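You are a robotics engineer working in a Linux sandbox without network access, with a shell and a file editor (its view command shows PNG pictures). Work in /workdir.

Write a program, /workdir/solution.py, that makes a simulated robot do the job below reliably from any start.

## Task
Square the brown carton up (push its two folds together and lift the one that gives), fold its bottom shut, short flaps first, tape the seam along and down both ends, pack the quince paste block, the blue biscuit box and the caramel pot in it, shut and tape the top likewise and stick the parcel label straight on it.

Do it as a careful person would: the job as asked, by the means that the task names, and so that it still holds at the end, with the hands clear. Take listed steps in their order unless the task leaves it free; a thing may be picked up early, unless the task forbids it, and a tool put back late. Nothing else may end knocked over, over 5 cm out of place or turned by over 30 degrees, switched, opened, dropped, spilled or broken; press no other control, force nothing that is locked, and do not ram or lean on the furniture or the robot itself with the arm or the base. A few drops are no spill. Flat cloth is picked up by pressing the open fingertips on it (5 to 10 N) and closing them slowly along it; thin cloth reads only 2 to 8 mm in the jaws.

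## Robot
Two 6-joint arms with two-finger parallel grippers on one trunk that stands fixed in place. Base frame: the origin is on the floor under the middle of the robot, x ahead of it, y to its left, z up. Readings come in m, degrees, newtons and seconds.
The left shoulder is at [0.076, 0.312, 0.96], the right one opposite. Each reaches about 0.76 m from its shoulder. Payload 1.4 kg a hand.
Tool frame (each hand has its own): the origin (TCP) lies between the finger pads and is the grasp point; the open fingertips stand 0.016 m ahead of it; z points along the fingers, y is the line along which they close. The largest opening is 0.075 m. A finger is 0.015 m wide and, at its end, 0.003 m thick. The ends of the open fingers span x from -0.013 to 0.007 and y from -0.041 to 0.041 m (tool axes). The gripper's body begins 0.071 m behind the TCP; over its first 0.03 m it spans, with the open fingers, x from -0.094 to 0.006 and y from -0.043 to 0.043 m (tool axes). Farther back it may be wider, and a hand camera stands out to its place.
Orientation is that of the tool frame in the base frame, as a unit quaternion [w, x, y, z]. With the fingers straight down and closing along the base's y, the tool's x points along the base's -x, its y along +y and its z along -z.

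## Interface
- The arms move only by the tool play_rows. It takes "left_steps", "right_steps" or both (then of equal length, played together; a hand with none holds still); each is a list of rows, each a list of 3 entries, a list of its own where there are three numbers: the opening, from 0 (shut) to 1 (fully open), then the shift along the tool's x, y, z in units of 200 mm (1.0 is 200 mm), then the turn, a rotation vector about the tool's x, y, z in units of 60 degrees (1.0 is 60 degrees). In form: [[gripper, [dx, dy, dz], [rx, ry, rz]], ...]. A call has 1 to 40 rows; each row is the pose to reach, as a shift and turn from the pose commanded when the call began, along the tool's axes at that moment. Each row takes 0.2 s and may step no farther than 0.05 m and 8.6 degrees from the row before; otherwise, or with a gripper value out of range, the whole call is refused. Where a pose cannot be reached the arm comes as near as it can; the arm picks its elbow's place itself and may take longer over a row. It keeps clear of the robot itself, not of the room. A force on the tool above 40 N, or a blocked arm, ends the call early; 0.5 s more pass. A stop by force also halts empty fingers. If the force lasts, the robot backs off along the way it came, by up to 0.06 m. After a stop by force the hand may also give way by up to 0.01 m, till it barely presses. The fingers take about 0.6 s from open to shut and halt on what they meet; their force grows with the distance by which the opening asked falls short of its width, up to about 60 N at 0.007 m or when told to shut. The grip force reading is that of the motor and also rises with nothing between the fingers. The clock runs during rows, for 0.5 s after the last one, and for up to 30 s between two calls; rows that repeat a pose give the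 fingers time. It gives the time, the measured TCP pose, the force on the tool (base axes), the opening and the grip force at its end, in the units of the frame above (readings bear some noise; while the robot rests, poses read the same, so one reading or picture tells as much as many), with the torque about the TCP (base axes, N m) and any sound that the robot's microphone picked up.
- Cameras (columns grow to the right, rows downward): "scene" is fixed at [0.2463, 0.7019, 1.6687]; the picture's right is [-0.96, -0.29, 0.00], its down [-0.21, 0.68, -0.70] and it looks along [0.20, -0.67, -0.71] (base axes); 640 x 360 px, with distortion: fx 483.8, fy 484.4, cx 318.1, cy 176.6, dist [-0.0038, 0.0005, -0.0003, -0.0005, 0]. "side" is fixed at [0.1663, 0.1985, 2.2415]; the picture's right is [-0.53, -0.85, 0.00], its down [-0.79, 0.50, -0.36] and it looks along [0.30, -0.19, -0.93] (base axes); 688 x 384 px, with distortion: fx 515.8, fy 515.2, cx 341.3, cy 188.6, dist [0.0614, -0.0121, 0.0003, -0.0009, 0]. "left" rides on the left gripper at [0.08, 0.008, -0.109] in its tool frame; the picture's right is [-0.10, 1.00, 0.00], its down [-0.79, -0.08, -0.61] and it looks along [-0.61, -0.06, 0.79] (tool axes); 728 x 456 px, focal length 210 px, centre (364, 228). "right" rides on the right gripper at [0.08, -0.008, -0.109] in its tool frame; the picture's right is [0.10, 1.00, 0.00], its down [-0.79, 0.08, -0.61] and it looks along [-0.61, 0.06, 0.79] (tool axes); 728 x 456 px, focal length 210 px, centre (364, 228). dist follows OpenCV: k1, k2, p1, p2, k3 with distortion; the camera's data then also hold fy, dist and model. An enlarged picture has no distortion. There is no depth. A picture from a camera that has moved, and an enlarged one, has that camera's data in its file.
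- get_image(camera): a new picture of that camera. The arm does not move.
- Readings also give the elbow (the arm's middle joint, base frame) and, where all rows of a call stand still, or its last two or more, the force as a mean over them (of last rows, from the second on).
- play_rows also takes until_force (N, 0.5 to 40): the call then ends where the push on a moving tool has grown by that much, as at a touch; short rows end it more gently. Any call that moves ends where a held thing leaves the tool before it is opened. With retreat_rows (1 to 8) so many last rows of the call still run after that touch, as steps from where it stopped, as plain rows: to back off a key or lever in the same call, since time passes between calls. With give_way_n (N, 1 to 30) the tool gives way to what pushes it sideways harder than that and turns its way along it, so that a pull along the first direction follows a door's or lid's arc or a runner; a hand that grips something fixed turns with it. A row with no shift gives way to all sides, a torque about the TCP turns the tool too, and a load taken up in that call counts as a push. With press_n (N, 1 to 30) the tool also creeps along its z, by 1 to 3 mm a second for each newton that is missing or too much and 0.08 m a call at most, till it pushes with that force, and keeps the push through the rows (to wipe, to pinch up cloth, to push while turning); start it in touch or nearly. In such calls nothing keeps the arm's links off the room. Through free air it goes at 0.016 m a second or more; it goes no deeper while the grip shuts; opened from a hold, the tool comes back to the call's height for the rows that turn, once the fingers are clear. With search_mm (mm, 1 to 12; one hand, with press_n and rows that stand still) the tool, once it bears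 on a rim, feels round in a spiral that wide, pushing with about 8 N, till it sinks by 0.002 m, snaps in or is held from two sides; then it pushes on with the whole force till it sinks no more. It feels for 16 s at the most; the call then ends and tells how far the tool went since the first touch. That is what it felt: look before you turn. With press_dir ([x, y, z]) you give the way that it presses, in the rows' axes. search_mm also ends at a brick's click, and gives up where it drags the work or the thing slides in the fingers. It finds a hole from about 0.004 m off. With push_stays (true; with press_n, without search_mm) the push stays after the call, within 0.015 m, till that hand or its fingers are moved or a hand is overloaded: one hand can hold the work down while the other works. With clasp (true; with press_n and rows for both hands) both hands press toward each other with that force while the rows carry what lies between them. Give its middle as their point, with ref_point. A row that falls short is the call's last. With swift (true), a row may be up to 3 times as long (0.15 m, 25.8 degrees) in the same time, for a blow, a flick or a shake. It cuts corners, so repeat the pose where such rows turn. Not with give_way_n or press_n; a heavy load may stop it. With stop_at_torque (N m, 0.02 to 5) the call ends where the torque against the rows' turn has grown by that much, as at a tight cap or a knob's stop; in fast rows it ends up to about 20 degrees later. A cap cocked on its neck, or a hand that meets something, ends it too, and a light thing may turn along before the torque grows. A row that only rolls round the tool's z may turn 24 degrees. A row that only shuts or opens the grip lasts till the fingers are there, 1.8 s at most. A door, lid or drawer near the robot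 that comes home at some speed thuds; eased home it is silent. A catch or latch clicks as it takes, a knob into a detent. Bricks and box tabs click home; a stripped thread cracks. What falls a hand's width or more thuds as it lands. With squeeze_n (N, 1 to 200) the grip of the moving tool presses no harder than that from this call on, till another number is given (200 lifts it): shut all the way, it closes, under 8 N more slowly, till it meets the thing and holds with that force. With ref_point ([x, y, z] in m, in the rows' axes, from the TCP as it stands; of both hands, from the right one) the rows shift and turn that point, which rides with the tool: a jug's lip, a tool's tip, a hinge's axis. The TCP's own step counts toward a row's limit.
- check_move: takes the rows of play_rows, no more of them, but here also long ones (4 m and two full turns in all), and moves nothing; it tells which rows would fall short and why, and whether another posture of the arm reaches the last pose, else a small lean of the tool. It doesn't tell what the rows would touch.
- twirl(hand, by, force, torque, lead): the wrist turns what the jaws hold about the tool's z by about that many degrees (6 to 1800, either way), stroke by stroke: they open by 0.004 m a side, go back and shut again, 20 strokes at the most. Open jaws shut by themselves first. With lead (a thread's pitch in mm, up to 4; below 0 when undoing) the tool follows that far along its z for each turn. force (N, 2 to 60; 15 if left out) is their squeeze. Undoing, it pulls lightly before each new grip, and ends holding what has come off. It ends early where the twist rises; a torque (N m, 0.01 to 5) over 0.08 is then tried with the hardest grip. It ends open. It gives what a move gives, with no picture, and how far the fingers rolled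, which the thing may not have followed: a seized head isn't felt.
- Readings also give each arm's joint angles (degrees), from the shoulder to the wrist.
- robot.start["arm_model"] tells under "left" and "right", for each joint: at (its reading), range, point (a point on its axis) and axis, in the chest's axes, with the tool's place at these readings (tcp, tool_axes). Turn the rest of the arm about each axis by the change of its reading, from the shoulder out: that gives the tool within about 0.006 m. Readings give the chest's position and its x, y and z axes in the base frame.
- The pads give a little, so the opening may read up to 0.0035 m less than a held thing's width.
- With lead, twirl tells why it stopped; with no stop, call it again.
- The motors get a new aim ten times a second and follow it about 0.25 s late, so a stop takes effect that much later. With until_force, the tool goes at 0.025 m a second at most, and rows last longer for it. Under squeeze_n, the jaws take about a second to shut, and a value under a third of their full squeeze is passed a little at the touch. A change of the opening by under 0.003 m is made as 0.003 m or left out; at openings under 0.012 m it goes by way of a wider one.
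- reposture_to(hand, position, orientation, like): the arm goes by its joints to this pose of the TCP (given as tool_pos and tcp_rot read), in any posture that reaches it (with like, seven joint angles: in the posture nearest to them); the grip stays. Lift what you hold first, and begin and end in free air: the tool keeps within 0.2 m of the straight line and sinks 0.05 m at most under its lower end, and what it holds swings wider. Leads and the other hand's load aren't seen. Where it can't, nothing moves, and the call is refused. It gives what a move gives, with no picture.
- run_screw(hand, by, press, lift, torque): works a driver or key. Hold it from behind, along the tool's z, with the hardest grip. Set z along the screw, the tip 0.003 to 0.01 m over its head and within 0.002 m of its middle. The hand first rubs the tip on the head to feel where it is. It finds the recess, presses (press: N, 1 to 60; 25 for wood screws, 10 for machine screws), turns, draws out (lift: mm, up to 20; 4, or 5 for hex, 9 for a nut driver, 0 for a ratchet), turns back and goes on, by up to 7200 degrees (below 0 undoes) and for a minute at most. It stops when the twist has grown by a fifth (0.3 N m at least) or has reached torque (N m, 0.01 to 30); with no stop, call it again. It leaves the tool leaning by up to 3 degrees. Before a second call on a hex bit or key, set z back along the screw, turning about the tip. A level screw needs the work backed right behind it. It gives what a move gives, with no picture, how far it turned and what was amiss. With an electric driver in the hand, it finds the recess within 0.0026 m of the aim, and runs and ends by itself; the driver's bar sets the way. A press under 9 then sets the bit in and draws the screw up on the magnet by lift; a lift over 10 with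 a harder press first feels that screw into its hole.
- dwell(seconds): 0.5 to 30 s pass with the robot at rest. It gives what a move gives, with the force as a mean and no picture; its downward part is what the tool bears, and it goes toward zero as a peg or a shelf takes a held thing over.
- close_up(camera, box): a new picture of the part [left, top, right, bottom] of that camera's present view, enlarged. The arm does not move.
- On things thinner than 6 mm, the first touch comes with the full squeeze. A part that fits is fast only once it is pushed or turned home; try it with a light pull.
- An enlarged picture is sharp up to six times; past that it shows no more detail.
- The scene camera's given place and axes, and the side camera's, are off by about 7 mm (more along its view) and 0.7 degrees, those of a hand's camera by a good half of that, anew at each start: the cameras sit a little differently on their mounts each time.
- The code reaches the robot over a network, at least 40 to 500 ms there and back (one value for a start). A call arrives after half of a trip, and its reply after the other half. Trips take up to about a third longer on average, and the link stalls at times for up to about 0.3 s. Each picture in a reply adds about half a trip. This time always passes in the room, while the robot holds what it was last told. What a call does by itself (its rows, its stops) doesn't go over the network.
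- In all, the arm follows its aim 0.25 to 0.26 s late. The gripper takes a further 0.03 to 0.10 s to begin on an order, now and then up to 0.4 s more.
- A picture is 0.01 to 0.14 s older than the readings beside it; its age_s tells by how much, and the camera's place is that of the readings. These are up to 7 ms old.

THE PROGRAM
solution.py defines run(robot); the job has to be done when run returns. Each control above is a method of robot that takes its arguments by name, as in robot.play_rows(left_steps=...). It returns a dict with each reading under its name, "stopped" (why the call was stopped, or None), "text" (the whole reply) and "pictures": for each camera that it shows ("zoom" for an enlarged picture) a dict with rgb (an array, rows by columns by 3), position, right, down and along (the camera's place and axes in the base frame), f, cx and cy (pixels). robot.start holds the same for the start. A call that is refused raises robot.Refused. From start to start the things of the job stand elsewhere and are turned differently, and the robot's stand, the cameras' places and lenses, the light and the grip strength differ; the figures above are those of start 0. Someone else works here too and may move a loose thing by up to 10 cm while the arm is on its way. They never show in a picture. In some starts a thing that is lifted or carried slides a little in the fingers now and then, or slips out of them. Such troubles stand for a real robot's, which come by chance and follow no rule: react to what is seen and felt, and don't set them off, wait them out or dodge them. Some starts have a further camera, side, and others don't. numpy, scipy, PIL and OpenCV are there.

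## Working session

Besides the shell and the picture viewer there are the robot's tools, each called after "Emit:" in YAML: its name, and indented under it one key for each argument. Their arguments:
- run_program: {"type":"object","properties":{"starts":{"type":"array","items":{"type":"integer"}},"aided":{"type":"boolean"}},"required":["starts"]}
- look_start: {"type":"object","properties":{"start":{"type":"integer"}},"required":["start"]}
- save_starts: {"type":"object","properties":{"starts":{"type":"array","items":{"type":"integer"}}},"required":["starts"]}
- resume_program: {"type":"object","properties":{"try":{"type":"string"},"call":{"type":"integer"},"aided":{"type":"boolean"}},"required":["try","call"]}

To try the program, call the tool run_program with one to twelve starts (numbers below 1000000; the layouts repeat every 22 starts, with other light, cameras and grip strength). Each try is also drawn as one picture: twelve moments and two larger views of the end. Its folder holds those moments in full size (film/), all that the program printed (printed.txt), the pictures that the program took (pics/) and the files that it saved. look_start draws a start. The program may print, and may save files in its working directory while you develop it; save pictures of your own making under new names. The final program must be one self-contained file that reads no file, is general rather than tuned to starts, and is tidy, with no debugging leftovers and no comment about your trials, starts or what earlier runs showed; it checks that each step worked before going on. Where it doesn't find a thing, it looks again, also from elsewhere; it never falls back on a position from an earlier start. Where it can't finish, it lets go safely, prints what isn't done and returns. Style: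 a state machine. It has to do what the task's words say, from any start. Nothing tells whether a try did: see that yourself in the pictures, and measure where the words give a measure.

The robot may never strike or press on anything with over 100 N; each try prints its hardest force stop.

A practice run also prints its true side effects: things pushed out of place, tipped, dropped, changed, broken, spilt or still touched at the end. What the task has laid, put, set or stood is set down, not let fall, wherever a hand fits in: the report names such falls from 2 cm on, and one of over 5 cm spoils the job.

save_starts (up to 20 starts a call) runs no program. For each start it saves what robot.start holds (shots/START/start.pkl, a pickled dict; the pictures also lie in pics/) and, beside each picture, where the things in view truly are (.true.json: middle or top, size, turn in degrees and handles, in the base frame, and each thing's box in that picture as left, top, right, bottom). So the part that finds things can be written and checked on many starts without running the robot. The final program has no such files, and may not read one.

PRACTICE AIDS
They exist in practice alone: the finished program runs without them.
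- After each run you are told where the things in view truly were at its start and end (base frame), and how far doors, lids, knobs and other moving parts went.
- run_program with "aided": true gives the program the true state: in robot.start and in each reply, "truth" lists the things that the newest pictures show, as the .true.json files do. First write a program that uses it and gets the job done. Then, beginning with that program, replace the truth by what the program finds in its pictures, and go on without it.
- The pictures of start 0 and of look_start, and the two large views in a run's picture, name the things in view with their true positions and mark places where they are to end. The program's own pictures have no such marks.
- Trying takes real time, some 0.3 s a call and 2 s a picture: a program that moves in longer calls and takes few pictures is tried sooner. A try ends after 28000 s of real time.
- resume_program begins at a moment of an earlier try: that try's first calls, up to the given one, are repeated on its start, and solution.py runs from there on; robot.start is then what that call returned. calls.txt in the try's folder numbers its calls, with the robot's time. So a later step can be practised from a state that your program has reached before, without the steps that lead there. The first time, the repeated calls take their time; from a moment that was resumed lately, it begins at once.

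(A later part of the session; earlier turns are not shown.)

```bash
cd /workdir/src; cat b_rig.py a_geometry.py; cat off.py
```

```text
# ================================================================ moving the arms


class Rig:
    """Both arms, moved by the poses that the hands truly have in the base frame."""

    def __init__(self, robot):
        self.robot, self.now, self.heard = robot, {}, []
        self.note(robot.start)
        self.cameras = list(robot.start["pictures"])
        self.offset = {h: np.zeros(6) for h in HANDS}           # true joint angles less their readings
        self.shift = {h: np.zeros(3) for h in HANDS}            # true places of the arms' feet less the given ones
        self.mount = {c: np.eye(4) for c in self.cameras}       # corrections of the cameras' places
        self.sent = {h: self.read_pose(h) for h in HANDS}       # the commanded pose, as the robot has it
        self.cmd = dict(self.sent)                              # the same, as a true pose
        self.width = {h: min(0.075, self.opening(h)) for h in HANDS}
        self.load = {h: None for h in HANDS}
        self.astray = set(HANDS)
        self.table_tones = {c: [] for c in self.cameras}

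    # ---- readings

    def note(self, reply):
        self.now.update({k: v for k, v in reply.items() if k != "pictures"})
        self.heard += re.findall(r"rip|snap|thud", " ".join(re.findall(r"heard.*", reply["text"])))
        return reply

    def joints(self, hand):
        return np.delete(self.now[hand + "_joint angles"], 2)

    def opening(self, hand):
        return self.now[hand + "_opening"]

    def read_pose(self, hand):
        return pose(self.now[hand + "_tool_pos"], forward(hand, self.joints(hand))[:3, :3])

    def hand_at(self, hand, true_angles):
        points, _, T = chain(hand, true_angles)
        arm, shift = points[3] - points[1], self.shift[hand]
        return shifted(T, shift - np.interp(norm(arm), STRETCHED, FADING) * (shift @ unit(arm)) * unit(arm))

    def true_pose(self, hand, q):
        return self.hand_at(hand, q + self.offset[hand] + sag(hand, q))

    def tool(self, hand):
        """Where the hand truly is."""
        q = self.joints(hand)
        strain = np.clip(inverse(hand, self.sent[hand]) - q, -30, 30)
        return self.true_pose(hand, q - strain * GEAR_GIVE / MOTOR_GIVE)

    # ---- from true poses to commands

    def motors(self, hand, T):
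        q = inverse(hand, T, self.shift[hand])
        return q - self.offset[hand] - sag(hand, q)

    def room(self, hand, T):
        """Degrees left to the nearest joint limit."""
        q = self.motors(hand, T)
        return float(np.minimum(q - LIMITS[:, 0], LIMITS[:, 1] - q).min())

    def eased(self, hand, T, point=TIP, margin=3.0):
        """The reachable pose that has the point where T has it and is turned least from T."""
        if self.room(hand, T) >= margin:
            return T
        low, high, goal = LIMITS[:, 0] + margin, LIMITS[:, 1] - margin, apply(T, point)
        start = np.clip(self.motors(hand, T), low + 0.1, high - 0.1)
        error = self.offset[hand] + sag(hand, start)

        def misfit(q):
            S = self.hand_at(hand, q + error)
            return np.r_[3000 * (apply(S, point) - goal), 40 * (S - T)[:3, :3].ravel()]
        return self.true_pose(hand, least_squares(misfit, start, bounds=(low, high), xtol=1e-4, ftol=1e-5).x)

    def comfort(self, hand, *poses):
        """The least room at these poses; below three degrees it falls with the turn that makes a pose reachable."""
        return min(max(self.room(hand, T), 3 - 3 * angle_between(T, self.eased(hand, T))) for T in poses)

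    def order(self, hand, T, force=None, point=TIP, margin=3.0):
        """The command that makes the soft arm rest at T, bearing its load, while its point pushes with this force."""
        T = self.eased(hand, T, point, margin)
        loads = [l for l in (self.load[hand], None if force is None else (force, point)) if l is not None]
        if not loads:
            return T
        q = self.motors(hand, T)
        bend = (MOTOR_GIVE + GEAR_GIVE) * sum(levers(hand, q + self.offset[hand], p) @ f for f, p in loads)
        q = q + bend / max(1, abs(bend[1:4].sum()) / MOST_BEND)
        return self.true_pose(hand, np.clip(q, LIMITS[:, 0] + 1, LIMITS[:, 1] - 1))

    def command(self, hand, T):
        return forward(hand, self.motors(hand, self.eased(hand, T, margin=0.5)))

    # ---- moves

    def play(self, paths, widths=None, carrying=False, **options):
        """Plays a list of poses for each hand, one a row; a stop, a shortfall or the loss of what is carried is trouble."""
        count = max(len(p) for p in paths.values())
        plan = []
        for i in range(count):
            row = {}
            for h, path in paths.items():
                T = path[min(i, len(path) - 1)]
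                w = (widths or {}).get(h, self.width[h])
                row[h] = (T, self.command(h, T), w if np.isscalar(w) else w[min(i, len(w) - 1)])
            plan.append(row)
        while plan:
            plan = self.within_steps(plan)
            part = plan[:40]
            rows = {h + "_steps": [self.row(h, *row[h][1:]) for row in part] for h in part[0]}
            reply = self.note(self.robot.play_rows(**rows, **options))
            stop = reply["stopped"]
            short = [h for h in HANDS if any(k.startswith(h + " hand out of reach") for k in reply)]
            last = re.search(r"(?:stopped in|arm can:) row (\d+)", reply["text"])
            done = min(int(last.group(1)), len(part)) if last else len(part)
            idle = {h: (self.cmd[h], self.sent[h], self.width[h]) for h in HANDS if h not in part[0]}
            for h, reached in part[done - 1].items():
                self.cmd[h], self.sent[h], self.width[h] = reached
            for h in HANDS if stop else short:      # a stop takes the force off both hands, also off one that stood still
                self.sent[h], self.cmd[h] = self.read_pose(h), self.true_pose(h, self.joints(h))
                self.astray.add(h)
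            if short:
                raise Trouble(f"the {short[0]} hand can't get there")
            if stop and (carrying or "left the tool" not in stop):
                raise Trouble(stop)
            plan = [{**idle, **row} for row in plan[done - 1:]] if stop else plan[done:]

    def within_steps(self, plan):
        """Adds rows where a step would be too long."""
        at, out = {h: (self.cmd[h], self.sent[h]) for h in plan[0]}, []
        for row in plan:
            n = self.steps({h: at[h][1] for h in row}, {h: row[h][1] for h in row}, 0.049, 8.4)
            out += [{h: (blend(at[h][0], T, k / n), blend(at[h][1], S, k / n), w) for h, (T, S, w) in row.items()} for k in range(1, n)]
            out.append(row)
            at = row
        return out

    def row(self, hand, S, width):
        D = inv(self.sent[hand]) @ S
        return [float(np.clip(width / 0.075, 0, 1)), (D[:3, 3] / 0.2).tolist(), (rotvec(D[:3, :3]) / 60).tolist()]

    @staticmethod
    def steps(at, to, step, turn):
        return max(1, math.ceil(max(max(norm(to[h][:3, 3] - at[h][:3, 3]) / step, angle_between(at[h], to[h]) / turn) for h in to)))

    def go(self, *stages, step=0.03, turn=7.0, widths=None, **options):
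        """Moves in straight lines through stages, each {hand: pose}, with "width": {hand: w} to work the jaws along."""
        hands = [h for h in HANDS if any(h in stage for stage in stages)]
        at, width = {h: self.cmd[h] for h in hands}, {h: (widths or {}).get(h, self.width[h]) for h in hands}
        paths, jaws = {h: [] for h in hands}, {h: [] for h in hands}
        for stage in stages:
            to = {h: stage.get(h, at[h]) for h in hands}
            n = self.steps(at, to, step, turn)
            for h in hands:
                w = stage.get("width", {}).get(h, width[h])
                paths[h] += [blend(at[h], to[h], k / n) for k in range(1, n + 1)]
                jaws[h] += list(np.linspace(width[h], w, n + 1)[1:])
                width[h] = w
            at = to
        self.play(paths, jaws, **options)

    def move(self, hand, *poses, width=None, **options):
        self.go(*({hand: T} for T in poses), widths=None if width is None else {hand: width}, **options)

    def swing(self, hand, targets, step=0.04, turn=7.5):
        """Rows that go by the joints from the commanded pose through the targets."""
        path, a = [], self.motors(hand, self.cmd[hand])
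        for B in targets:
            b, share = self.motors(hand, self.eased(hand, B, margin=0.5)), np.linspace(0, 1, 21)
            fine = [self.true_pose(hand, a + (b - a) * s) for s in share]
            cost = np.cumsum([0] + [max(norm(P[:3, 3] - Q[:3, 3]) / step, angle_between(P, Q) / turn) for P, Q in zip(fine, fine[1:])])
            marks = np.linspace(0, cost[-1], max(1, math.ceil(cost[-1])) + 1)[1:]
            path += [self.true_pose(hand, a + (b - a) * s) for s in np.interp(marks, cost, share)]
            a = b
        return path

    def travel(self, widths=None, carrying=False, **ways):
        """Moves the named hands through free air, by their joints, to a pose or through a list of them."""
        for h in self.astray & set(ways):
            self.sync(h)
        self.play({h: self.swing(h, w if isinstance(w, list) else [w]) for h, w in ways.items()}, widths, carrying)

    def sync(self, hand):
        """An absolute move to where the hand is meant to be, after which the commanded pose is known again."""
        q = np.clip(self.motors(hand, self.cmd[hand]), LIMITS[:, 0] + 2, LIMITS[:, 1] - 2)
        S = forward(hand, q)
        x, y, z, w = Rotation.from_matrix(S[:3, :3]).as_quat()
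        try:
            self.note(self.robot.reposture_to(hand=hand, position=S[:3, 3].tolist(), orientation=[w, x, y, z], like=np.insert(q, 2, 0).tolist()))
        except self.robot.Refused:
            return
        self.sent[hand], self.cmd[hand] = S, self.true_pose(hand, q)
        self.astray.discard(hand)

    def settle(self, point=TIP, within=0.002, **goals):
        """Adds to the command what the joints' friction has left undone."""
        for _ in range(3):
            off = {h: apply(T, point) - apply(self.tool(h), point) for h, T in goals.items()}
            stage = {h: shifted(self.cmd[h], d) for h, d in off.items() if within < norm(d) < 0.025}
            if not stage:
                break
            self.go(stage)

    def jaws(self, squeeze=None, rows=2, **widths):
        self.play({h: [self.cmd[h]] * rows for h in widths}, widths, **({"squeeze_n": squeeze} if squeeze else {}))

    def wait(self, seconds):
        self.note(self.robot.dwell(seconds=seconds))

    # ---- pictures

    def view(self, reply, camera, name):
        view = View(reply["pictures"][name], camera)
        if camera in HANDS:
            view.joints = self.joints(camera)
            view.seat = inv(forward(camera, view.joints)) @ view.T
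        view.T = (self.tool(camera) if camera in HANDS else np.eye(4)) @ self.mount[camera] @ view.seat
        if name == camera and len(self.table_tones[camera]) < 9:
            self.table_tones[camera].append(table_tone(view.rgb))
        view.colours = colours_of(view.rgb, np.median(self.table_tones[camera], axis=0))
        return view

    def look(self, camera):
        return self.view(self.note(self.robot.get_image(camera=camera)), camera, camera)

    def zoom(self, whole, point, radius):
        """An enlarged picture of the part of a view that shows a ball."""
        height, width = whole.colours.shape
        half = min(0.5, radius / norm(point - whole.T[:3, 3]) * whole.f[1] / height) * vec(width, height)
        middle = np.clip(whole.project(point), half, vec(width, height) - half)
        reply = self.robot.close_up(camera=whole.camera, box=[*(middle - half).tolist(), *(middle + half).tolist()])
        return self.view(self.note(reply), whole.camera, "zoom")
import collections
import itertools
import math
import re

import cv2
import numpy as np
from scipy.optimize import least_squares
from scipy.spatial.transform import Rotation

# ================================================================ geometry
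# Lengths are in metres and angles in degrees; a pose is a 4 x 4 matrix.

X, Y, Z = np.eye(3)
HANDS = ("left", "right")


class Trouble(Exception):
    """A step did not have its effect; the state machine looks again and decides."""


def sind(a):
    return math.sin(math.radians(a))


def cosd(a):
    return math.cos(math.radians(a))


def vec(*a):
    return np.array(a, float)


def norm(v):
    return float(np.linalg.norm(v))


def unit(v):
    return np.asarray(v, float) / norm(v)


def cross(a, b):
    return vec(a[1] * b[2] - a[2] * b[1], a[2] * b[0] - a[0] * b[2], a[0] * b[1] - a[1] * b[0])


def spin(v):
    """The rotation matrix of a rotation vector in degrees."""
    return cv2.Rodrigues(np.radians(np.asarray(v, float)))[0]


def rot(axis, degrees):
    return spin(unit(axis) * degrees)


def rotvec(R):
    return np.degrees(Rotation.from_matrix(R).as_rotvec())


def angle_between(A, B):
    return math.degrees(math.acos(min(1.0, max(-1.0, (np.sum(A[:3, :3] * B[:3, :3]) - 1) / 2))))


def pose(p=(0, 0, 0), R=None):
    T = np.eye(4)
    T[:3, 3] = p
    if R is not None:
        T[:3, :3] = R
    return T


def placed(x, y, z, yaw):
    return pose((x, y, z), rot(Z, yaw))


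def inv(T):
    return pose(-T[:3, :3].T @ T[:3, 3], T[:3, :3].T)


def apply(T, p):
    return np.asarray(p, float) @ T[:3, :3].T + T[:3, 3]


def shifted(T, d):
    return pose(T[:3, 3] + d, T[:3, :3])


def turned(T, axis, degrees, about):
    R = rot(axis, degrees)
    return pose(about + R @ (T[:3, 3] - about), R @ T[:3, :3])


def blend(A, B, s):
    return pose(A[:3, 3] + s * (B[:3, 3] - A[:3, 3]), A[:3, :3] @ spin(s * rotvec(A[:3, :3].T @ B[:3, :3])))


def aim(z, x):
    """Tool axes with the fingers along z and the camera's side as near to x as can be."""
    z = unit(z)
    x = unit(x - np.dot(x, z) * z)
    return np.column_stack([x, cross(z, x), z])


def wrap(a, period=360.0):
    return (a + period / 2) % period - period / 2


def heading(v):
    return math.degrees(math.atan2(v[1], v[0]))


def toward(degrees, pitch=0.0):
    """The direction with this heading, pitched down."""
    return vec(cosd(degrees) * cosd(pitch), sind(degrees) * cosd(pitch), -sind(pitch))


# ================================================================ arm kinematics

LIMITS = np.array([[-148, 173], [-88, 118], [25, 175], [-88, 88], [2, 178], [-118, 118]], float)
UPPER_ARM, FOREARM, WRIST_LINK = 0.264, vec(0.245, 0, 0.06), 0.074
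WRIST_IN_TOOL = vec(-0.044, 0, -0.1663)
TOOL_AT_ZERO = np.column_stack([-Z, Y, X])
TIP = vec(0, 0, 0.016)
STRAIGHT_EDGE = vec(0.006, 0, 0.016)                       # the fingertips' corner on the camera's side
MOTOR_GIVE = np.degrees(1 / vec(80, 80, 80, 10, 10, 10))   # degrees for a newton metre, seen in the readings
GEAR_GIVE = vec(0.05, 0.05, 0.05, 0.5, 0.5, 0.5)           # the same behind the readings
MOST_BEND = 38                                             # a hand that is held farther off its command counts as blocked
STRETCHED, FADING = vec(0.493, 0.515), vec(0, 0.6)         # an arm's shift along itself fades as it stretches to these lengths
HAND_MIDDLE, BORNE = vec(-0.03, 0, -0.1), vec(0, 24, 12, 9, 13, 9)


def side_of(hand):
    return 1 if hand == "left" else -1


def arm_base(hand):
    return vec(0.06, 0.3 * side_of(hand), 0.96)


def chain(hand, q):
    """A point on each joint's axis, the axes, and the tool's pose at joint angles q."""
    s = side_of(hand)
    R = spin((0, 0, -s * q[0]))
    across = R[:, 1]
    shoulder = arm_base(hand) + 0.02 * R[:, 0]
    elbow = shoulder + R @ spin((0, q[1], 0)) @ (UPPER_ARM * Z)
    joint = elbow + R @ spin((0, q[1] + q[2] - 90, 0)) @ FOREARM
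    R = R @ spin((0, q[1] + q[2] + q[3] - 90, 0))
    wrist, swing = joint + WRIST_LINK * R[:, 0], s * R[:, 2]
    R = R @ spin((0, 0, s * (q[4] - 90))) @ spin((-s * q[5], 0, 0)) @ TOOL_AT_ZERO
    points = np.array([arm_base(hand), shoulder, elbow, joint, wrist, wrist])
    axes = np.array([-s * Z, across, across, across, swing, -s * R[:, 2]])
    return points, axes, pose(wrist - R @ WRIST_IN_TOOL, R)


def forward(hand, q):
    return chain(hand, q)[2]


def levers(hand, q, point):
    """How a point of the tool moves for a radian of each joint; one row a joint."""
    points, axes, T = chain(hand, q)
    return np.cross(axes, apply(T, point) - points)


def inverse(hand, T, shift=np.zeros(3)):
    """Joint angles for a tool pose, with the arm's foot shifted; beyond the arm's length the elbow's angle falls below its limit."""
    s = side_of(hand)
    w = apply(T, WRIST_IN_TOOL) - arm_base(hand) - shift
    yaw = heading(w)
    M = spin((0, 0, -yaw)) @ T[:3, :3] @ TOOL_AT_ZERO.T
    pitch = math.atan2(-M[2, 0], M[0, 0])
    swing = math.asin(max(-1.0, min(1.0, M[1, 0])))
    roll = math.atan2(-M[1, 2], M[1, 1])
    r = math.hypot(w[0], w[1]) - 0.02 - WRIST_LINK * math.cos(pitch)
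    h = w[2] + WRIST_LINK * math.sin(pitch)
    fore, length = norm(FOREARM), math.hypot(r, h)
    lost = FADING * (shift @ (r * toward(yaw) + h * Z)) / length
    length += np.interp(length, STRETCHED - lost, lost)
    stretch = (length ** 2 - UPPER_ARM ** 2 - fore ** 2) / (2 * UPPER_ARM * fore)
    bend = math.acos(max(-1.0, min(1.0, stretch)))
    q2 = math.atan2(r, h) - math.atan2(fore * math.sin(bend), UPPER_ARM + fore * math.cos(bend))
    q3 = bend + math.atan2(FOREARM[2], FOREARM[0])
    q = np.degrees([0, q2, q3, pitch - q2 - q3 + math.pi / 2, s * swing + math.pi / 2, -s * roll])
    q[0], q[3] = -s * yaw, wrap(q[3])
    q[2] -= 100 * max(0.0, stretch - 1)
    return q


def sag(hand, q):
    """How far the arm's weight turns the joints beyond their readings."""
    return -GEAR_GIVE * BORNE * levers(hand, q, HAND_MIDDLE)[:, 2]


def at_point(p, R, point=TIP):
    """The tool pose with these axes that has its given point at p."""
    return pose(np.asarray(p, float) - R @ point, R)


# ================================================================ pictures


class View:
    """A picture with its camera's place; maps between pixels and the base frame."""

    def __init__(self, picture, camera):
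        self.camera, self.joints, self.colours = camera, None, None
        self.rgb = np.ascontiguousarray(picture["rgb"])
        axes = np.column_stack([picture["right"], picture["down"], picture["along"]])
        self.T = self.seat = pose(picture["position"], Rotation.from_matrix(axes).as_matrix())
        self.f = vec(picture["f"], picture.get("fy", picture["f"]))
        self.c = vec(picture["cx"], picture["cy"]) - 0.5
        if picture.get("dist") is not None:
            K = np.array([[self.f[0], 0, self.c[0]], [0, self.f[1], self.c[1]], [0, 0, 1]])
            self.rgb = cv2.undistort(self.rgb, K, np.asarray(picture["dist"], float))

    def project(self, p):
        q = (np.asarray(p, float) - self.T[:3, 3]) @ self.T[:3, :3]
        return q[..., :2] / np.maximum(q[..., 2:], 1e-3) * self.f + self.c

    def bearing(self, uv):
        """Unit rays in the camera's own axes."""
        n = (np.asarray(uv, float) - self.c) / self.f
        n = np.concatenate([n, np.ones(n.shape[:-1] + (1,))], -1)
        return n / np.linalg.norm(n, axis=-1, keepdims=True)

    def on_level(self, uv, z):
        d = self.bearing(uv) @ self.T[:3, :3].T
        return self.T[:3, 3] + d * ((z - self.T[2, 3]) / d[..., 2:])

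import os,pickle,json,glob,sys
for p in sorted(glob.glob('/workdir/src/?_*.py'))+['/workdir/src/devtools.py']: exec(compile(open(p).read(),p,'exec'))
def start(i): return pickle.load(open(f'/workdir/shots/{i}/start.pkl','rb'))
def true0(i):
    th={}
    for f in glob.glob(f'/workdir/shots/{i%22}/pics/*.true.json')+glob.glob(f'/workdir/shots/{i%22+22}/pics/*.true.json'):
        for t in json.load(open(f))['things']: th.setdefault(t['name'],t)
    return th
def rundir(n):
    a=str(n).split(':'); return glob.glob(f'/workdir/runs/{int(a[0]):03d}_'+('start'+a[1] if len(a)>1 else '*'))[0]
def loadv(n,name):
    b=rundir(n)+'/'+name
    v=View.__new__(View); v.camera='scene'; v.__dict__.update(pickle.load(open(b+'.pkl','rb'))); v.rgb=np.array(Image.open(b+'.png').convert('RGB')); return v
def loadp(path):
    d=json.load(open(path.replace('.png','.json'))); d['rgb']=np.array(Image.open(path).convert('RGB')); return View(d,path.split('_')[-1][:-4])
def ortho(v,origin,ex,ey,xr,yr,res,grid=0.02):
    """image columns along ex, rows along -ey"""
    xs=np.arange(xr[0],xr[1],res); ys=np.arange(yr[1],yr[0],-res)
    P=np.asarray(origin)+xs[None,:,None]*ex+ys[:,None,None]*ey
    uv=v.project(P).astype('f4'); im=cv2.remap(v.rgb,uv[...,0],uv[...,1],cv2.INTER_LINEAR)
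    im=np.clip((im/255.)**0.7*255*1.15,0,255).astype('u1')
    if grid:
        for g in np.arange(math.ceil(xr[0]/grid),xr[1]/grid):
            c=int(round((g*grid-xr[0])/res))
            if c<im.shape[1]: im[::5,c]=(255,255,0); cv2.putText(im,'%d'%round(g*grid*1000),(c+1,10),0,0.35,(255,255,255),1)
        for g in np.arange(math.ceil(yr[0]/grid),yr[1]/grid):
            r=int(round((yr[1]-g*grid)/res))
            if r<im.shape[0]: im[r,::5]=(255,255,0); cv2.putText(im,'%d'%round(g*grid*1000),(1,r-1),0,0.35,(255,255,255),1)
    return im
def put(ims,cols=2,out='/tmp/m.png'):
    h=max(i.shape[0] for i in ims); w=max(i.shape[1] for i in ims)
    W=np.zeros((h*((len(ims)+cols-1)//cols),w*cols,3),'u1')
    for j,i in enumerate(ims): W[(j//cols)*h:(j//cols)*h+i.shape[0],(j%cols)*w:(j%cols)*w+i.shape[1]]=i if i.ndim==3 else i[...,None]
    Image.fromarray(W).save(out)
def mkview(d):
    v=View.__new__(View); v.__dict__.update(d); return v
def survey(n):
    V,th=pickle.load(open(rundir(n)+'/survey.pkl','rb')); return [mkview(d) for d in V],th
def line(im,v,P,col,closed=True):
    P=np.asarray(P)
    if (apply(inv(v.T),P)[:,2]>0.03).all(): cv2.polylines(im,[np.int32(np.clip(v.project(P),-3000,3000)*16)],closed,col,1,cv2.LINE_AA,4)
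def draw_truth(v,th):
    im=v.rgb.copy()
    for n,t in th.items():
        if 'carton' in n or 'size' not in t or 'gun' in n or 'feeder' in n: continue
        s=vec(*t['size'])/2; R=rot(Z,t['yaw']); c=np.array(t['centre'])
        line(im,v,[c+R@(s*(a,b,1)) for a,b in ((1,1),(1,-1),(-1,-1),(-1,1))],(0,255,0))
    C,sq,fl=true_carton(th)
    for w,e in FLAPS:
        if w in ('back','left') or sq>20:
            h,a,d,n,wd=flap_frame(w,e,fl.get((w,e),0),sq); line(im,v,apply(C,[h+a*wd/2,h+a*wd/2+d*FLAP,h-a*wd/2+d*FLAP,h-a*wd/2]),(255,255,0))
    return im
def state(n,markname):
    st=pickle.loads(zlib.decompress(pickle.load(open(rundir(n)+'/marks.pkl','rb'))[markname]))
    rig=Rig.__new__(Rig); rig.__dict__.update(st['rig']); scene=Scene(rig); scene.__dict__.update(st['scene']); scene.overview=mkview(st['ov'])
    s0=start(0); rig.seat={h:inv(forward(h,np.delete(s0[h+'_joint angles'],2)))@View(s0['pictures'][h],h).T for h in HANDS}
    return scene,rig
def rebuild(rig,path,camera=None):
    v=loadp(path); cam=v.camera=camera or v.camera; zoomed='zoom' in path
    if cam in HANDS:
        v.seat=rig.seat[cam]; v.joints=inverse(cam,v.T@inv(v.seat)); v.T=rig.true_pose(cam,v.joints)@rig.mount[cam]@v.seat
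    else: v.T=rig.mount[cam]@v.seat
    v.colours=colours_of(v.rgb,np.median(rig.table_tones[cam],axis=0) if hasattr(rig,'table_tones') else rig.table_tone[cam]); return v
def pics(n,cam): return sorted(glob.glob(f'{rundir(n)}/pics/*_{cam}.png'))
def drawn(v,bodies,cls=False):
    im=PAL[v.colours].copy() if cls else v.rgb.copy(); o=outline(v,v.T,bodies)
    if o:
        for p in o[3]: cv2.circle(im,tuple(np.int32(np.round(p))),1,(0,255,0),-1)
    return im
def shot_index(run):
    calls=[l.split() for l in open(rundir(run)+'/calls.txt') if l[0].isdigit()]
    ns=[int(c[0]) for c in calls if c[-1] in ('get_image','close_up')]
    fs=sorted((p for p in glob.glob(rundir(run)+'/pics/*.png') if not os.path.basename(p).startswith('000_')),key=lambda p:int(os.path.basename(p).split('_')[0]))
    return dict(zip(ns[len(ns)-len(fs):],fs))
def shot(rig,run,call):
    p=shot_index(run)[call]; return rebuild(rig,p,'scene' if 'zoom' in p else None)
def bright(im): return np.clip((im/255.)**0.75*255,0,255).astype('u1')

_AV={}
def allviews(run):
    if run not in _AV:
        D={}; f=open(rundir(run)+'/views.pkl','rb')
        try:
            while True: r=pickle.load(f); D[r[0]]=r[1:]
        except EOFError: pass
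        fs=sorted((p for p in glob.glob(rundir(run)+'/pics/*.png') if not os.path.basename(p).startswith('000_')),key=lambda p:int(os.path.basename(p).split('_')[0]))
        _AV[run]=D,shot_index(run)
    return _AV[run]
def getview(run,n):
    D,I=allviews(run); d,tone,th,tools=D[n]; v=mkview(d); v.rgb=loadp(I[n]).rgb; v.colours=colours_of(v.rgb,tone); v.th,v.tools=th,tools; return v
def layouts():
    out={}
    for d in sorted(glob.glob('/workdir/runs/*_start*')):
        r,s=os.path.basename(d).split('_start')
        if int(r)<77 or not os.path.exists(d+'/marks.pkl'): continue
        m=[k for k in pickle.load(open(d+'/marks.pkl','rb')) if k.startswith('clear3')]
        if m: out[int(s)%22]=(r+':'+s,m[0])
    return dict(sorted(out.items()))
```

```bash
cd /workdir/src; cat z_job.py f_scene.py; cat x8.py
```

```text
# ================================================================ the job


MILESTONES = ("squared", "bottom taped", *PACKING, "top taped", "labelled")
WITH_GOODS = ("clear", "bring", "pack", "recover")


class Job:
    """The state machine. A working state does one step; "inspect" then looks at the carton and names the next state."""

    def __init__(self, robot):
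        self.rig = Rig(robot)
        self.scene = Scene(self.rig)
        self.done, self.spot = [], None
        self.tries = collections.Counter()

    def work(self, state="survey"):
        while state != "finished" and self.tried(state) < 6:
            self.tries[state, len(self.done)] += 1
            try:
                state = getattr(self, state)() or "inspect"
            except (Trouble, self.rig.robot.Refused) as trouble:
                print(f"{state}: {trouble}")
                self.let_go()
                state = "survey" if state == "survey" else "recover" if state in WITH_GOODS else "inspect"
        missing = [f"{step} packed" if step in GOODS else step for step in MILESTONES if step not in self.done]
        print("The job is done." if state == "finished" else f"Given up at '{state}'. Not done: {', '.join(missing)}.")

    def tried(self, state):
        return self.tries[state, len(self.done)]

    def at_spot(self, state):
        """This state, or first the one that brings the folded carton to the spot for it."""
        return state if near(self.scene.box, self.spot, 0.027, 8) or self.tried("shove") > min(self.tried(state) + 2, 4) else "shove"

    def reach(self, milestone):
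        if milestone not in self.done:
            self.done.append(milestone)

    def let_go(self):
        """Takes the hands off the work, the upper one first; what they carry goes back to its place."""
        rig = self.rig
        rig.wait(1)
        for h in sorted(HANDS, key=lambda h: -apply(rig.tool(h), WRIST_IN_TOOL)[2]):
            put_back = self.scene.put_back[h] if rig.opening(h) > 0.015 else None
            here = rig.tool(h)
            try:
                rig.cmd[h] = rig.order(h, here) if put_back else here
                rig.sync(h)
                if put_back:
                    rig.move(h, rig.order(h, shifted(here, max(0.03, 1.0 - here[2, 3]) * Z)), step=0.015)
                    put_back()
                else:
                    rig.jaws(**{h: min(0.075, rig.opening(h) + 0.015)})
                    back = shifted(here @ pose(-0.06 * Z), 0.02 * Z)
                    rig.move(h, *[rig.eased(h, shifted(back, s * max(0.0, 1.02 - back[2, 3]) * Z)) for s in (0, 0.3, 0.6, 1)], step=0.015)
                self.scene.home(h)
            except (Trouble, rig.robot.Refused) as trouble:
                print(f"letting go: {trouble}")
            self.scene.put_back[h] = rig.load[h] = None

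    # ---- states that look

    def survey(self):
        self.scene.survey(POSTURES)
        self.scene.home()
        for name in (*GOODS, GUN, LABEL):
            if name not in self.scene.places:
                self.scene.seek(name)
        return "clear"

    def inspect(self):
        scene = self.scene
        views = scene.find_carton()
        self.tries["inspect", len(self.done)] = 0
        if scene.box is None:
            if not all(out_of_way(scene, name, scene.places[name]) for name in GOODS):
                return "clear"
            if scene.tube[3] > (86 if self.tried("square") < 3 else 78):
                return "stand"
            return "square" if near(scene.tube, opening_spot(scene), *((0.025, 8) if lies_flat(scene) else (0.15, 20))) else "drag"
        self.reach("squared")
        end = "bottom" if scene.legs else "top"
        if scene.box[6] > 41:
            if f"{end} taped" not in self.done:
                if not (self.tried("tape") and taped(scene, views)):
                    return self.at_spot("tape")
                self.reach(f"{end} taped")
            if scene.gun_home is not None:
                return "return_gun"
            if scene.legs:
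                self.spot = vec(packing_spot(scene)[0] + 0.01, -0.15, -8)
                return self.at_spot("turn") if turning_hold(scene) > 0.015 else "turn"
            if not label_on_top(scene, views):
                self.spot = labelling_spot(scene)
                return self.at_spot("label")
            return "finished" if "labelled" in self.done else "smooth"
        if scene.box[4] > 41:
            return "second_flap"
        if not near(scene.box, packing_spot(scene), 0.025, 10):
            return "place"
        if not scene.legs and self.unpacked():
            if "flared" not in self.done:
                return "flare"
            name = self.unpacked()[0]
            return "bring" if name in scene.places and not ready(scene, name, scene.places[name]) else "pack"
        barred = not scene.legs or max(scene.box[[4, 6]]) > 5 or self.tried("first_flaps")
        if barred and not half_folded(scene) and self.tried("spread") <= self.tried("first_flaps"):
            return "spread"
        return "first_flaps"

    def recover(self):
        """Finds the goods again. One that is gone from the table after the hand was over the open carton has fallen in."""
        scene = self.scene
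        over_carton = not scene.legs and norm(self.rig.tool("left")[:2, 3] - scene.box[:2]) < 0.2
        for name in self.unpacked():
            try:
                scene.seek(name, ON_SIDE.get(name, name))
            except Trouble:
                if not over_carton or name != self.unpacked()[0]:
                    raise
                scene.places.pop(name, None)
        for name, look in ON_SIDE.items():
            if look in scene.places:
                lay_flat(scene, name)
                return "recover"
        return "inspect"

    # ---- states that work

    def clear(self):
        clear_table(self.scene)

    def drag(self):
        drag_flat(self.scene)

    def square(self):
        square_up(self.scene)

    def stand(self):
        stand_up(self.scene)

    def place(self):
        shift_open_carton(self.scene, packing_spot(self.scene))

    def spread(self):
        spread_long_flaps(self.scene)

    def flare(self):
        flare_short_flaps(self.scene)
        self.reach("flared")

    def first_flaps(self):
        fold_first_flaps(self.scene)

    def second_flap(self):
        self.spot = taping_spot(self.scene)
        carry_by_flap(self.scene, self.spot, flap_pinch(self.scene.box[6]))
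        fold_second_long_flap(self.scene)

    def shove(self):
        shove(self.scene, self.spot)

    def tape(self):
        tape_seam(self.scene)

    def return_gun(self):
        gun = Gun(self.scene)
        gun.fetch()
        gun.put_back()

    def turn(self):
        turn_over(self.scene)

    def unpacked(self):
        return [name for name in PACKING if name not in self.done]

    def bring(self):
        make_ready(self.scene, self.unpacked()[0])

    def pack(self):
        name = self.unpacked()[0]
        pack(self.scene, name)
        self.reach(name)

    def label(self):
        stick_label(self.scene)

    def smooth(self):
        smooth_label(self.scene)
        self.reach("labelled")


def run(robot):
    Job(robot).work()


# ================================================================ what is known of the table

HOME = {"left": vec(-8, -20, 109, 57, 63, -14), "right": vec(-24, -24, 104, 63, 58, -30)}
UPRIGHT, ONE_FOLDED, FOLDED, SHUT = (0, 0, 0, 0), (50, 86, 0, 86), (50, 86, 50, 86), (90, 90, 90, 90)
FLAP_STATES = (UPRIGHT, (0, 60, 0, 60), (22, 80, 0, 84), ONE_FOLDED, FOLDED, SHUT)


def near(place, spot, distance, degrees):
    return norm(place[:2] - spot[:2]) < distance and abs(wrap(place[2] - spot[2])) < degrees


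class Scene:
    """The places of the things and the carton's state, as last seen."""

    def __init__(self, rig):
        self.rig, self.places, self.overview, self.edges = rig, {}, None, None
        self.tube = None                      # the lying carton: x, y, yaw, corner
        self.box, self.legs = None, True      # the standing one: x, y, heading, corner, four flaps
        self.gun_home = None                  # where the gun belongs, while it is away
        self.put_back = dict.fromkeys(HANDS)  # for a hand that carries something, what sets that down again

    def survey(self, postures):
        views, self.places = calibrate(self.rig, postures)
        self.overview = next(view for view in views if view.camera == "scene")
        flat = self.places.pop(FLAT)
        self.tube = vec(flat[0], flat[1], wrap(flat[2], 180), 2.0)
        bare = cv2.morphologyEx(np.uint8(top_view(views, TABLE)[TOP] > 0.5), cv2.MORPH_OPEN, np.ones((5, 5)))
        _, parts, sizes, _ = cv2.connectedComponentsWithStats(bare)
        cells = GRID[parts == 1 + np.argmax(sizes[1:, cv2.CC_STAT_AREA])]
        self.edges = cv2.convexHull(cells.astype(np.float32))

    def support(self, point):
        """How far a point lies inside the table's edge."""
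        return cv2.pointPolygonTest(self.edges, (float(point[0]), float(point[1])), True)

    def home(self, *hands):
        self.rig.travel(**{h: self.rig.true_pose(h, HOME[h]) for h in hands or HANDS})

    def views(self, point, radius, hands=HANDS):
        return [self.rig.zoom(self.overview, point, radius)] + [self.rig.look(h) for h in hands]

    # ---- loose things

    def see(self, name, views, *other_looks):
        """Updates a thing's place from the views; returns the one of its looks that fits best, or None."""
        others = {other: place for other, place in self.places.items() if other not in (name, *other_looks)}
        found = {look: find(views, look, others.values(), self.places.get(look)) for look in (name, *other_looks)}
        look = max(found, key=lambda look: found[look][1])
        if found[look][0] is None:
            return None
        self.places = {**others, look: found[look][0]}
        return look

    def approach(self, name, hand, width, way, within=0.012):
        """Brings the hand near a thing and makes sure that this is still where it was seen, from afar if the hand hides it."""
        known = self.places[name]
        self.rig.travel({hand: width}, **{hand: way})
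        hidden = not self.see(name, self.views(on_table(known)[:3, 3] + 0.05 * Z, 0.18, [hand]))
        if hidden:
            self.rig.travel(**{hand: way[0]})
            self.seek(name)
        print('   approach', name, hidden, fm((self.places[name] - known) * (1000, 1000, 1)))
        if norm((self.places[name] - known)[:2]) > within:
            raise Trouble(f"the {name} has moved")
        if hidden:
            self.rig.travel(**{hand: way})

    def seek(self, name, *other_looks):
        """Looks for a thing with all cameras, from one posture after another."""
        self.home()
        views = []
        for q in [None, *POSTURES[[6, 0, 3, 5, 4]]]:
            if q is not None:
                self.rig.travel(**{h: self.rig.true_pose(h, q) for h in HANDS})
            views += [self.rig.look(camera) for camera in self.rig.cameras]
            if self.see(name, views, *other_looks):
                return self.home()
        self.home()
        raise Trouble(f"the {name} is not to be seen")

    def goods(self, but=None):
        """The goods that lie flat on the table."""
        return [name for name in GOODS if name in self.places and name != but]

    def obstacles(self, but=None):
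        blocks = []
        for name, place in self.places.items():
            T, corners = on_table(place), np.concatenate(KINDS[name].bodies)
            if name == LABEL:
                T = on_table((*place[:2], wrap(place[2], 180)))
                blocks.append(block(T, (0.026, 0, 0.037), (0.122, 0.12, 0.075)))
            if name != but:
                blocks.append(block(T, (corners.min(0) + corners.max(0)) / 2, KINDS[name].size))
        return blocks

    # ---- the carton

    def fit_carton(self, views, expected):
        """The lying tube's or the standing carton's values near the expected ones, and how well the pictures agree."""
        if len(expected) == 4:
            x, votes = fit(views, lambda x: [(lying(x), (CARDBOARD,), (TOP,))], expected, (0.025, 0.025, 9, 10), (30, 15, 8, 4, 3))
        else:
            x, votes = fit(views, lambda x: [(standing(x, self.legs), (CARDBOARD,), (TOP, WHITE))], expected,
                           (0.02, 0.02, 8, 3, 8, 8, 8, 8), (30, 15, 8, 4, 3))
        return x, agreement(votes[0])

    def carton_views(self, hands=HANDS, wider=0.0):
        if self.box is None:
            return self.views(apply(on_table(self.tube), (0, 0, 0.05)), 0.22 + wider, hands)
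        return self.views(self.rim()[:3, 3] - 0.04 * Z, 0.19 + wider, hands)

    def find_carton(self):
        """Sees where the carton is and how far it is folded; returns the views."""
        known = self.tube if self.box is None else self.box
        shapes = [known] + ([vec(*known[:3], corner) for corner in (2, 45, 90)] if self.box is None else
                            [vec(*known[:4], *flaps) for flaps in FLAP_STATES if abs(flaps[1] - known[5::2].mean()) < 45])
        self.home()
        views = self.carton_views()
        for attempt, posture in enumerate([None, None, *POSTURES[[8, 1, 4]]]):
            if posture is not None:
                self.rig.travel(**{h: self.rig.true_pose(h, posture) for h in HANDS})
            if attempt:
                views = self.carton_views(wider=0.13) + views[1:]
            moves = itertools.product(*[np.arange(-0.12, 0.13, 0.04)] * 2, (-25, 0, 25)) if attempt else [(0, 0, 0)]
            fits = [(*self.fit_carton(views[:3], shape + np.pad(move, (0, len(shape) - 3))), shape is known) for move in moves for shape in shapes]
            x, share = self.fit_carton(views, max(fits, key=lambda f: f[1] + 0.04 * f[2])[0])
            if share > (0.7 if attempt else 0.85):
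                self.tube, self.box = (x, None) if self.box is None else (None, x)
                self.share = share, attempt
                if posture is not None:
                    self.home()
                return views
        raise Trouble("the carton is not to be seen")

    def confirm_carton(self, hands):
        """Makes sure, while these hands are on their way to it, that the carton is where it was seen."""
        known = self.tube if self.box is None else self.box
        seen, share = self.fit_carton(self.carton_views(hands), known)
        print('   confirm', fm((seen - known)[:3] * (1000, 1000, 1)), '%.2f' % share)
        if norm((seen - known)[:2]) > 0.012 or abs(seen[2] - known[2]) > 6:
            raise Trouble("the carton has moved")

    def rim(self):
        return rim_frame(self.box, self.legs)
import builtins
LOG=open('log.txt','w',buffering=1)
def print(*a,**k): builtins.print(*a,**k,file=LOG)
say=builtins.print
def report(job):
    scene,rig=job.scene,job.rig; th=rig.robot.fresh
    try:
        if scene.box is None: tube_err(scene,'  ',scene.share[0])
        else: box_err(scene,'  ',scene.share[0])
        if scene.share[1]: print('   (wide search %d)'%scene.share[1])
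        if scene.box is not None:
            b,z,_=true_box(th,scene.box[2]); F=placed(b[0],b[1],z,b[2])
            if job.done and job.done[-1] in GOODS:
                print('   goods',*[n[0]+fm(1000*apply(inv(F),t['centre']))+'y%.0f t%.0f'%(wrap(t['yaw']-b[2],180),t['tilt']) for n in job.done if n in GOODS for t in [rig.robot.th.get(TRUE_NAME[n])] if t])
            if 'top taped' in job.done and 'parcel label' in th:
                t=th['parcel label']; print('   true label',fm(1000*apply(inv(F),t['centre'])),'yaw%.0f'%wrap(t['yaw']+90-b[2],180),'tilt',t['tilt'],fm(1000*(vec(*t['foot_top_z'])-z)))
    except Exception as e: print('   report failed',repr(e))
class Stop(Exception): pass
def run(robot):
    scene,rig,extra=begin(robot)
    job=Job.__new__(Job); job.rig,job.scene,job.done,job.tries=rig,scene,[],collections.Counter(); state='survey'; trail=[]
    job.spot=None
    if extra: state,job.done,job.tries=extra[:3]; job.spot=extra[3] if len(extra)>3 else None if scene.box is None else scene.box[:3].copy()
    if 'INSPECT' in TRACE: state='inspect'
    if 'S84' in TRACE: scene.box[4:]=0,84,0,84
    if RESUME and abs(robot.start['t']-rig.now['t'])>15:
        rig.note(robot.start); rig.astray=set(HANDS)
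        for h in HANDS: rig.sent[h],rig.cmd[h],rig.width[h]=rig.read_pose(h),rig.true_pose(h,rig.joints(h)),rig.opening(h)
        rig.look('scene'); rig.look('left')
        for n in GOODS:
            if n in scene.places and TRUE_NAME[n] in rig.robot.th: scene.places[n]=true_place(rig.robot.th,n)
    tracing=[False]; _play=Rig.play
    def play(self,*a,**k):
        try: _play(self,*a,**k)
        finally:
            if tracing[0] in ('square','drag','stand') and scene.box is None:
                T,sq,fl=true_carton(rig); F=T@inv(FLAT_TO_TUBE); lf=apply(F,(0,.175,0)); rf=apply(F,vec(0,-.035,CARD)+SHORT*vec(0,-cosd(sq),sind(sq)))
                print('  @%d'%rig.robot.n,'lf',fm(1000*(lf-TABLE*Z)),'yaw%.0f sq%.0f tilt%.0f rz%.0f'%(heading(F[:3,0]),sq,math.degrees(math.acos(min(1,F[2,2]))),1000*(rf[2]-TABLE)),'l',fm(1000*(apply(rig.tool('left'),TIP)-lf)),'r',fm(1000*(apply(rig.tool('right'),TIP)-rf)),'o%.0f'%(1000*rig.opening('right')),*[fm(rig.now[h+'_wrist_force']) for h in HANDS],'lean',*['%.0f'%math.degrees(math.asin(rig.tool(h)[1,2])) for h in HANDS])
            elif tracing[0] and scene.box is None:
                n=rig.robot.n; print('  @%d'%n,*[k[0]+fm(true_place(rig.robot.th,k)*(1000,1000,1)) for k in GOODS],fm(1000*apply(rig.tool('left'),STRAIGHT_EDGE)),fm(rig.now['left_wrist_force']))
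            if tracing[0]=='turn':
                n=rig.robot.n; rig.zoom(scene.overview,vec(.44,-.1,.9),0.25); T,sq,fl=true_carton(rig)
                print('  @%d'%n,fm(1000*T[:3,3]),fm(T[:3,0],2),*[h[0]+''.join(fm(1000*apply(inv(T)@rig.tool(h),(0,s*rig.opening(h)/2,.016))) for s in (-1,1)) for h in HANDS])
            elif tracing[0] and scene.box is not None:
                n=rig.robot.n; rig.robot.fresh={}; save_views([rig.zoom(scene.overview,scene.rim()[:3,3],0.17)],'z%03d'%n,dict(rig.robot.fresh))
                try:
                    t,z,tilt=true_box(rig.robot.fresh,scene.box[2]); F=inv(placed(t[0],t[1],z,t[2]))
                    print('  @%d'%n,fm(t*(1000,1000,1,1,1,1,1,1)),'tilt%.0f'%tilt,*[h[0]+fm(1000*apply(F@rig.tool(h),STRAIGHT_EDGE))+'o%.0f'%(1000*rig.opening(h)) for h in HANDS],fm(rig.now['left_wrist_force']))
                except Exception as e: print('  @%d'%n,repr(e))
    Rig.play=play; _go=Rig.go
    def go(self,*st,**k):
        if tracing[0] and 'split' in TRACE:
            m=3 if tracing[0]=='turn' else 1
            for i in range(0,len(st),m): _go(self,*st[i:i+m],**k)
        else: _go(self,*st,**k)
    Rig.go=go
    def wrap_state(name):
        f=getattr(job,name)
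        def g():
            if name=='inspect' and 'inspect' in STOP_AT and trail: raise Stop()
            if name!='inspect':
                tries=job.tries.copy(); tries[name,len(job.done)]-=1
                if scene.overview is not None: mark(scene,'%s%d'%(name,rig.robot.n),(name,job.done,tries,job.spot))
                if name in STOP_AT and trail: raise Stop()
                trail.append(name)
            tracing[0]=name in TRACE and name
            try: r=f()
            except (Trouble,robot.Refused) as e:
                trail.append('!%d[%s]'%(rig.robot.n,str(e)[:60])); status(rig,'\n   at trouble'); save_views([rig.look('scene')],'t%03d'%rig.robot.n,dict(rig.robot.th)); show_truth(rig); raise
            if name=='inspect': report(job)
            if name in ('survey','clear','recover'): things(scene,'  ')
            return r
        setattr(job,name,g)
    for n,f in list(Job.__dict__.items()):
        if callable(f) and n not in ('__init__','work','let_go','unpacked','tried','reach','at_spot'): wrap_state(n)
    try: job.work(state)
    except Stop: pass
    except Exception: traceback.print_exc(file=LOG); trail.append('CRASH')
    say(' '.join(trail)); say(job.done)
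```

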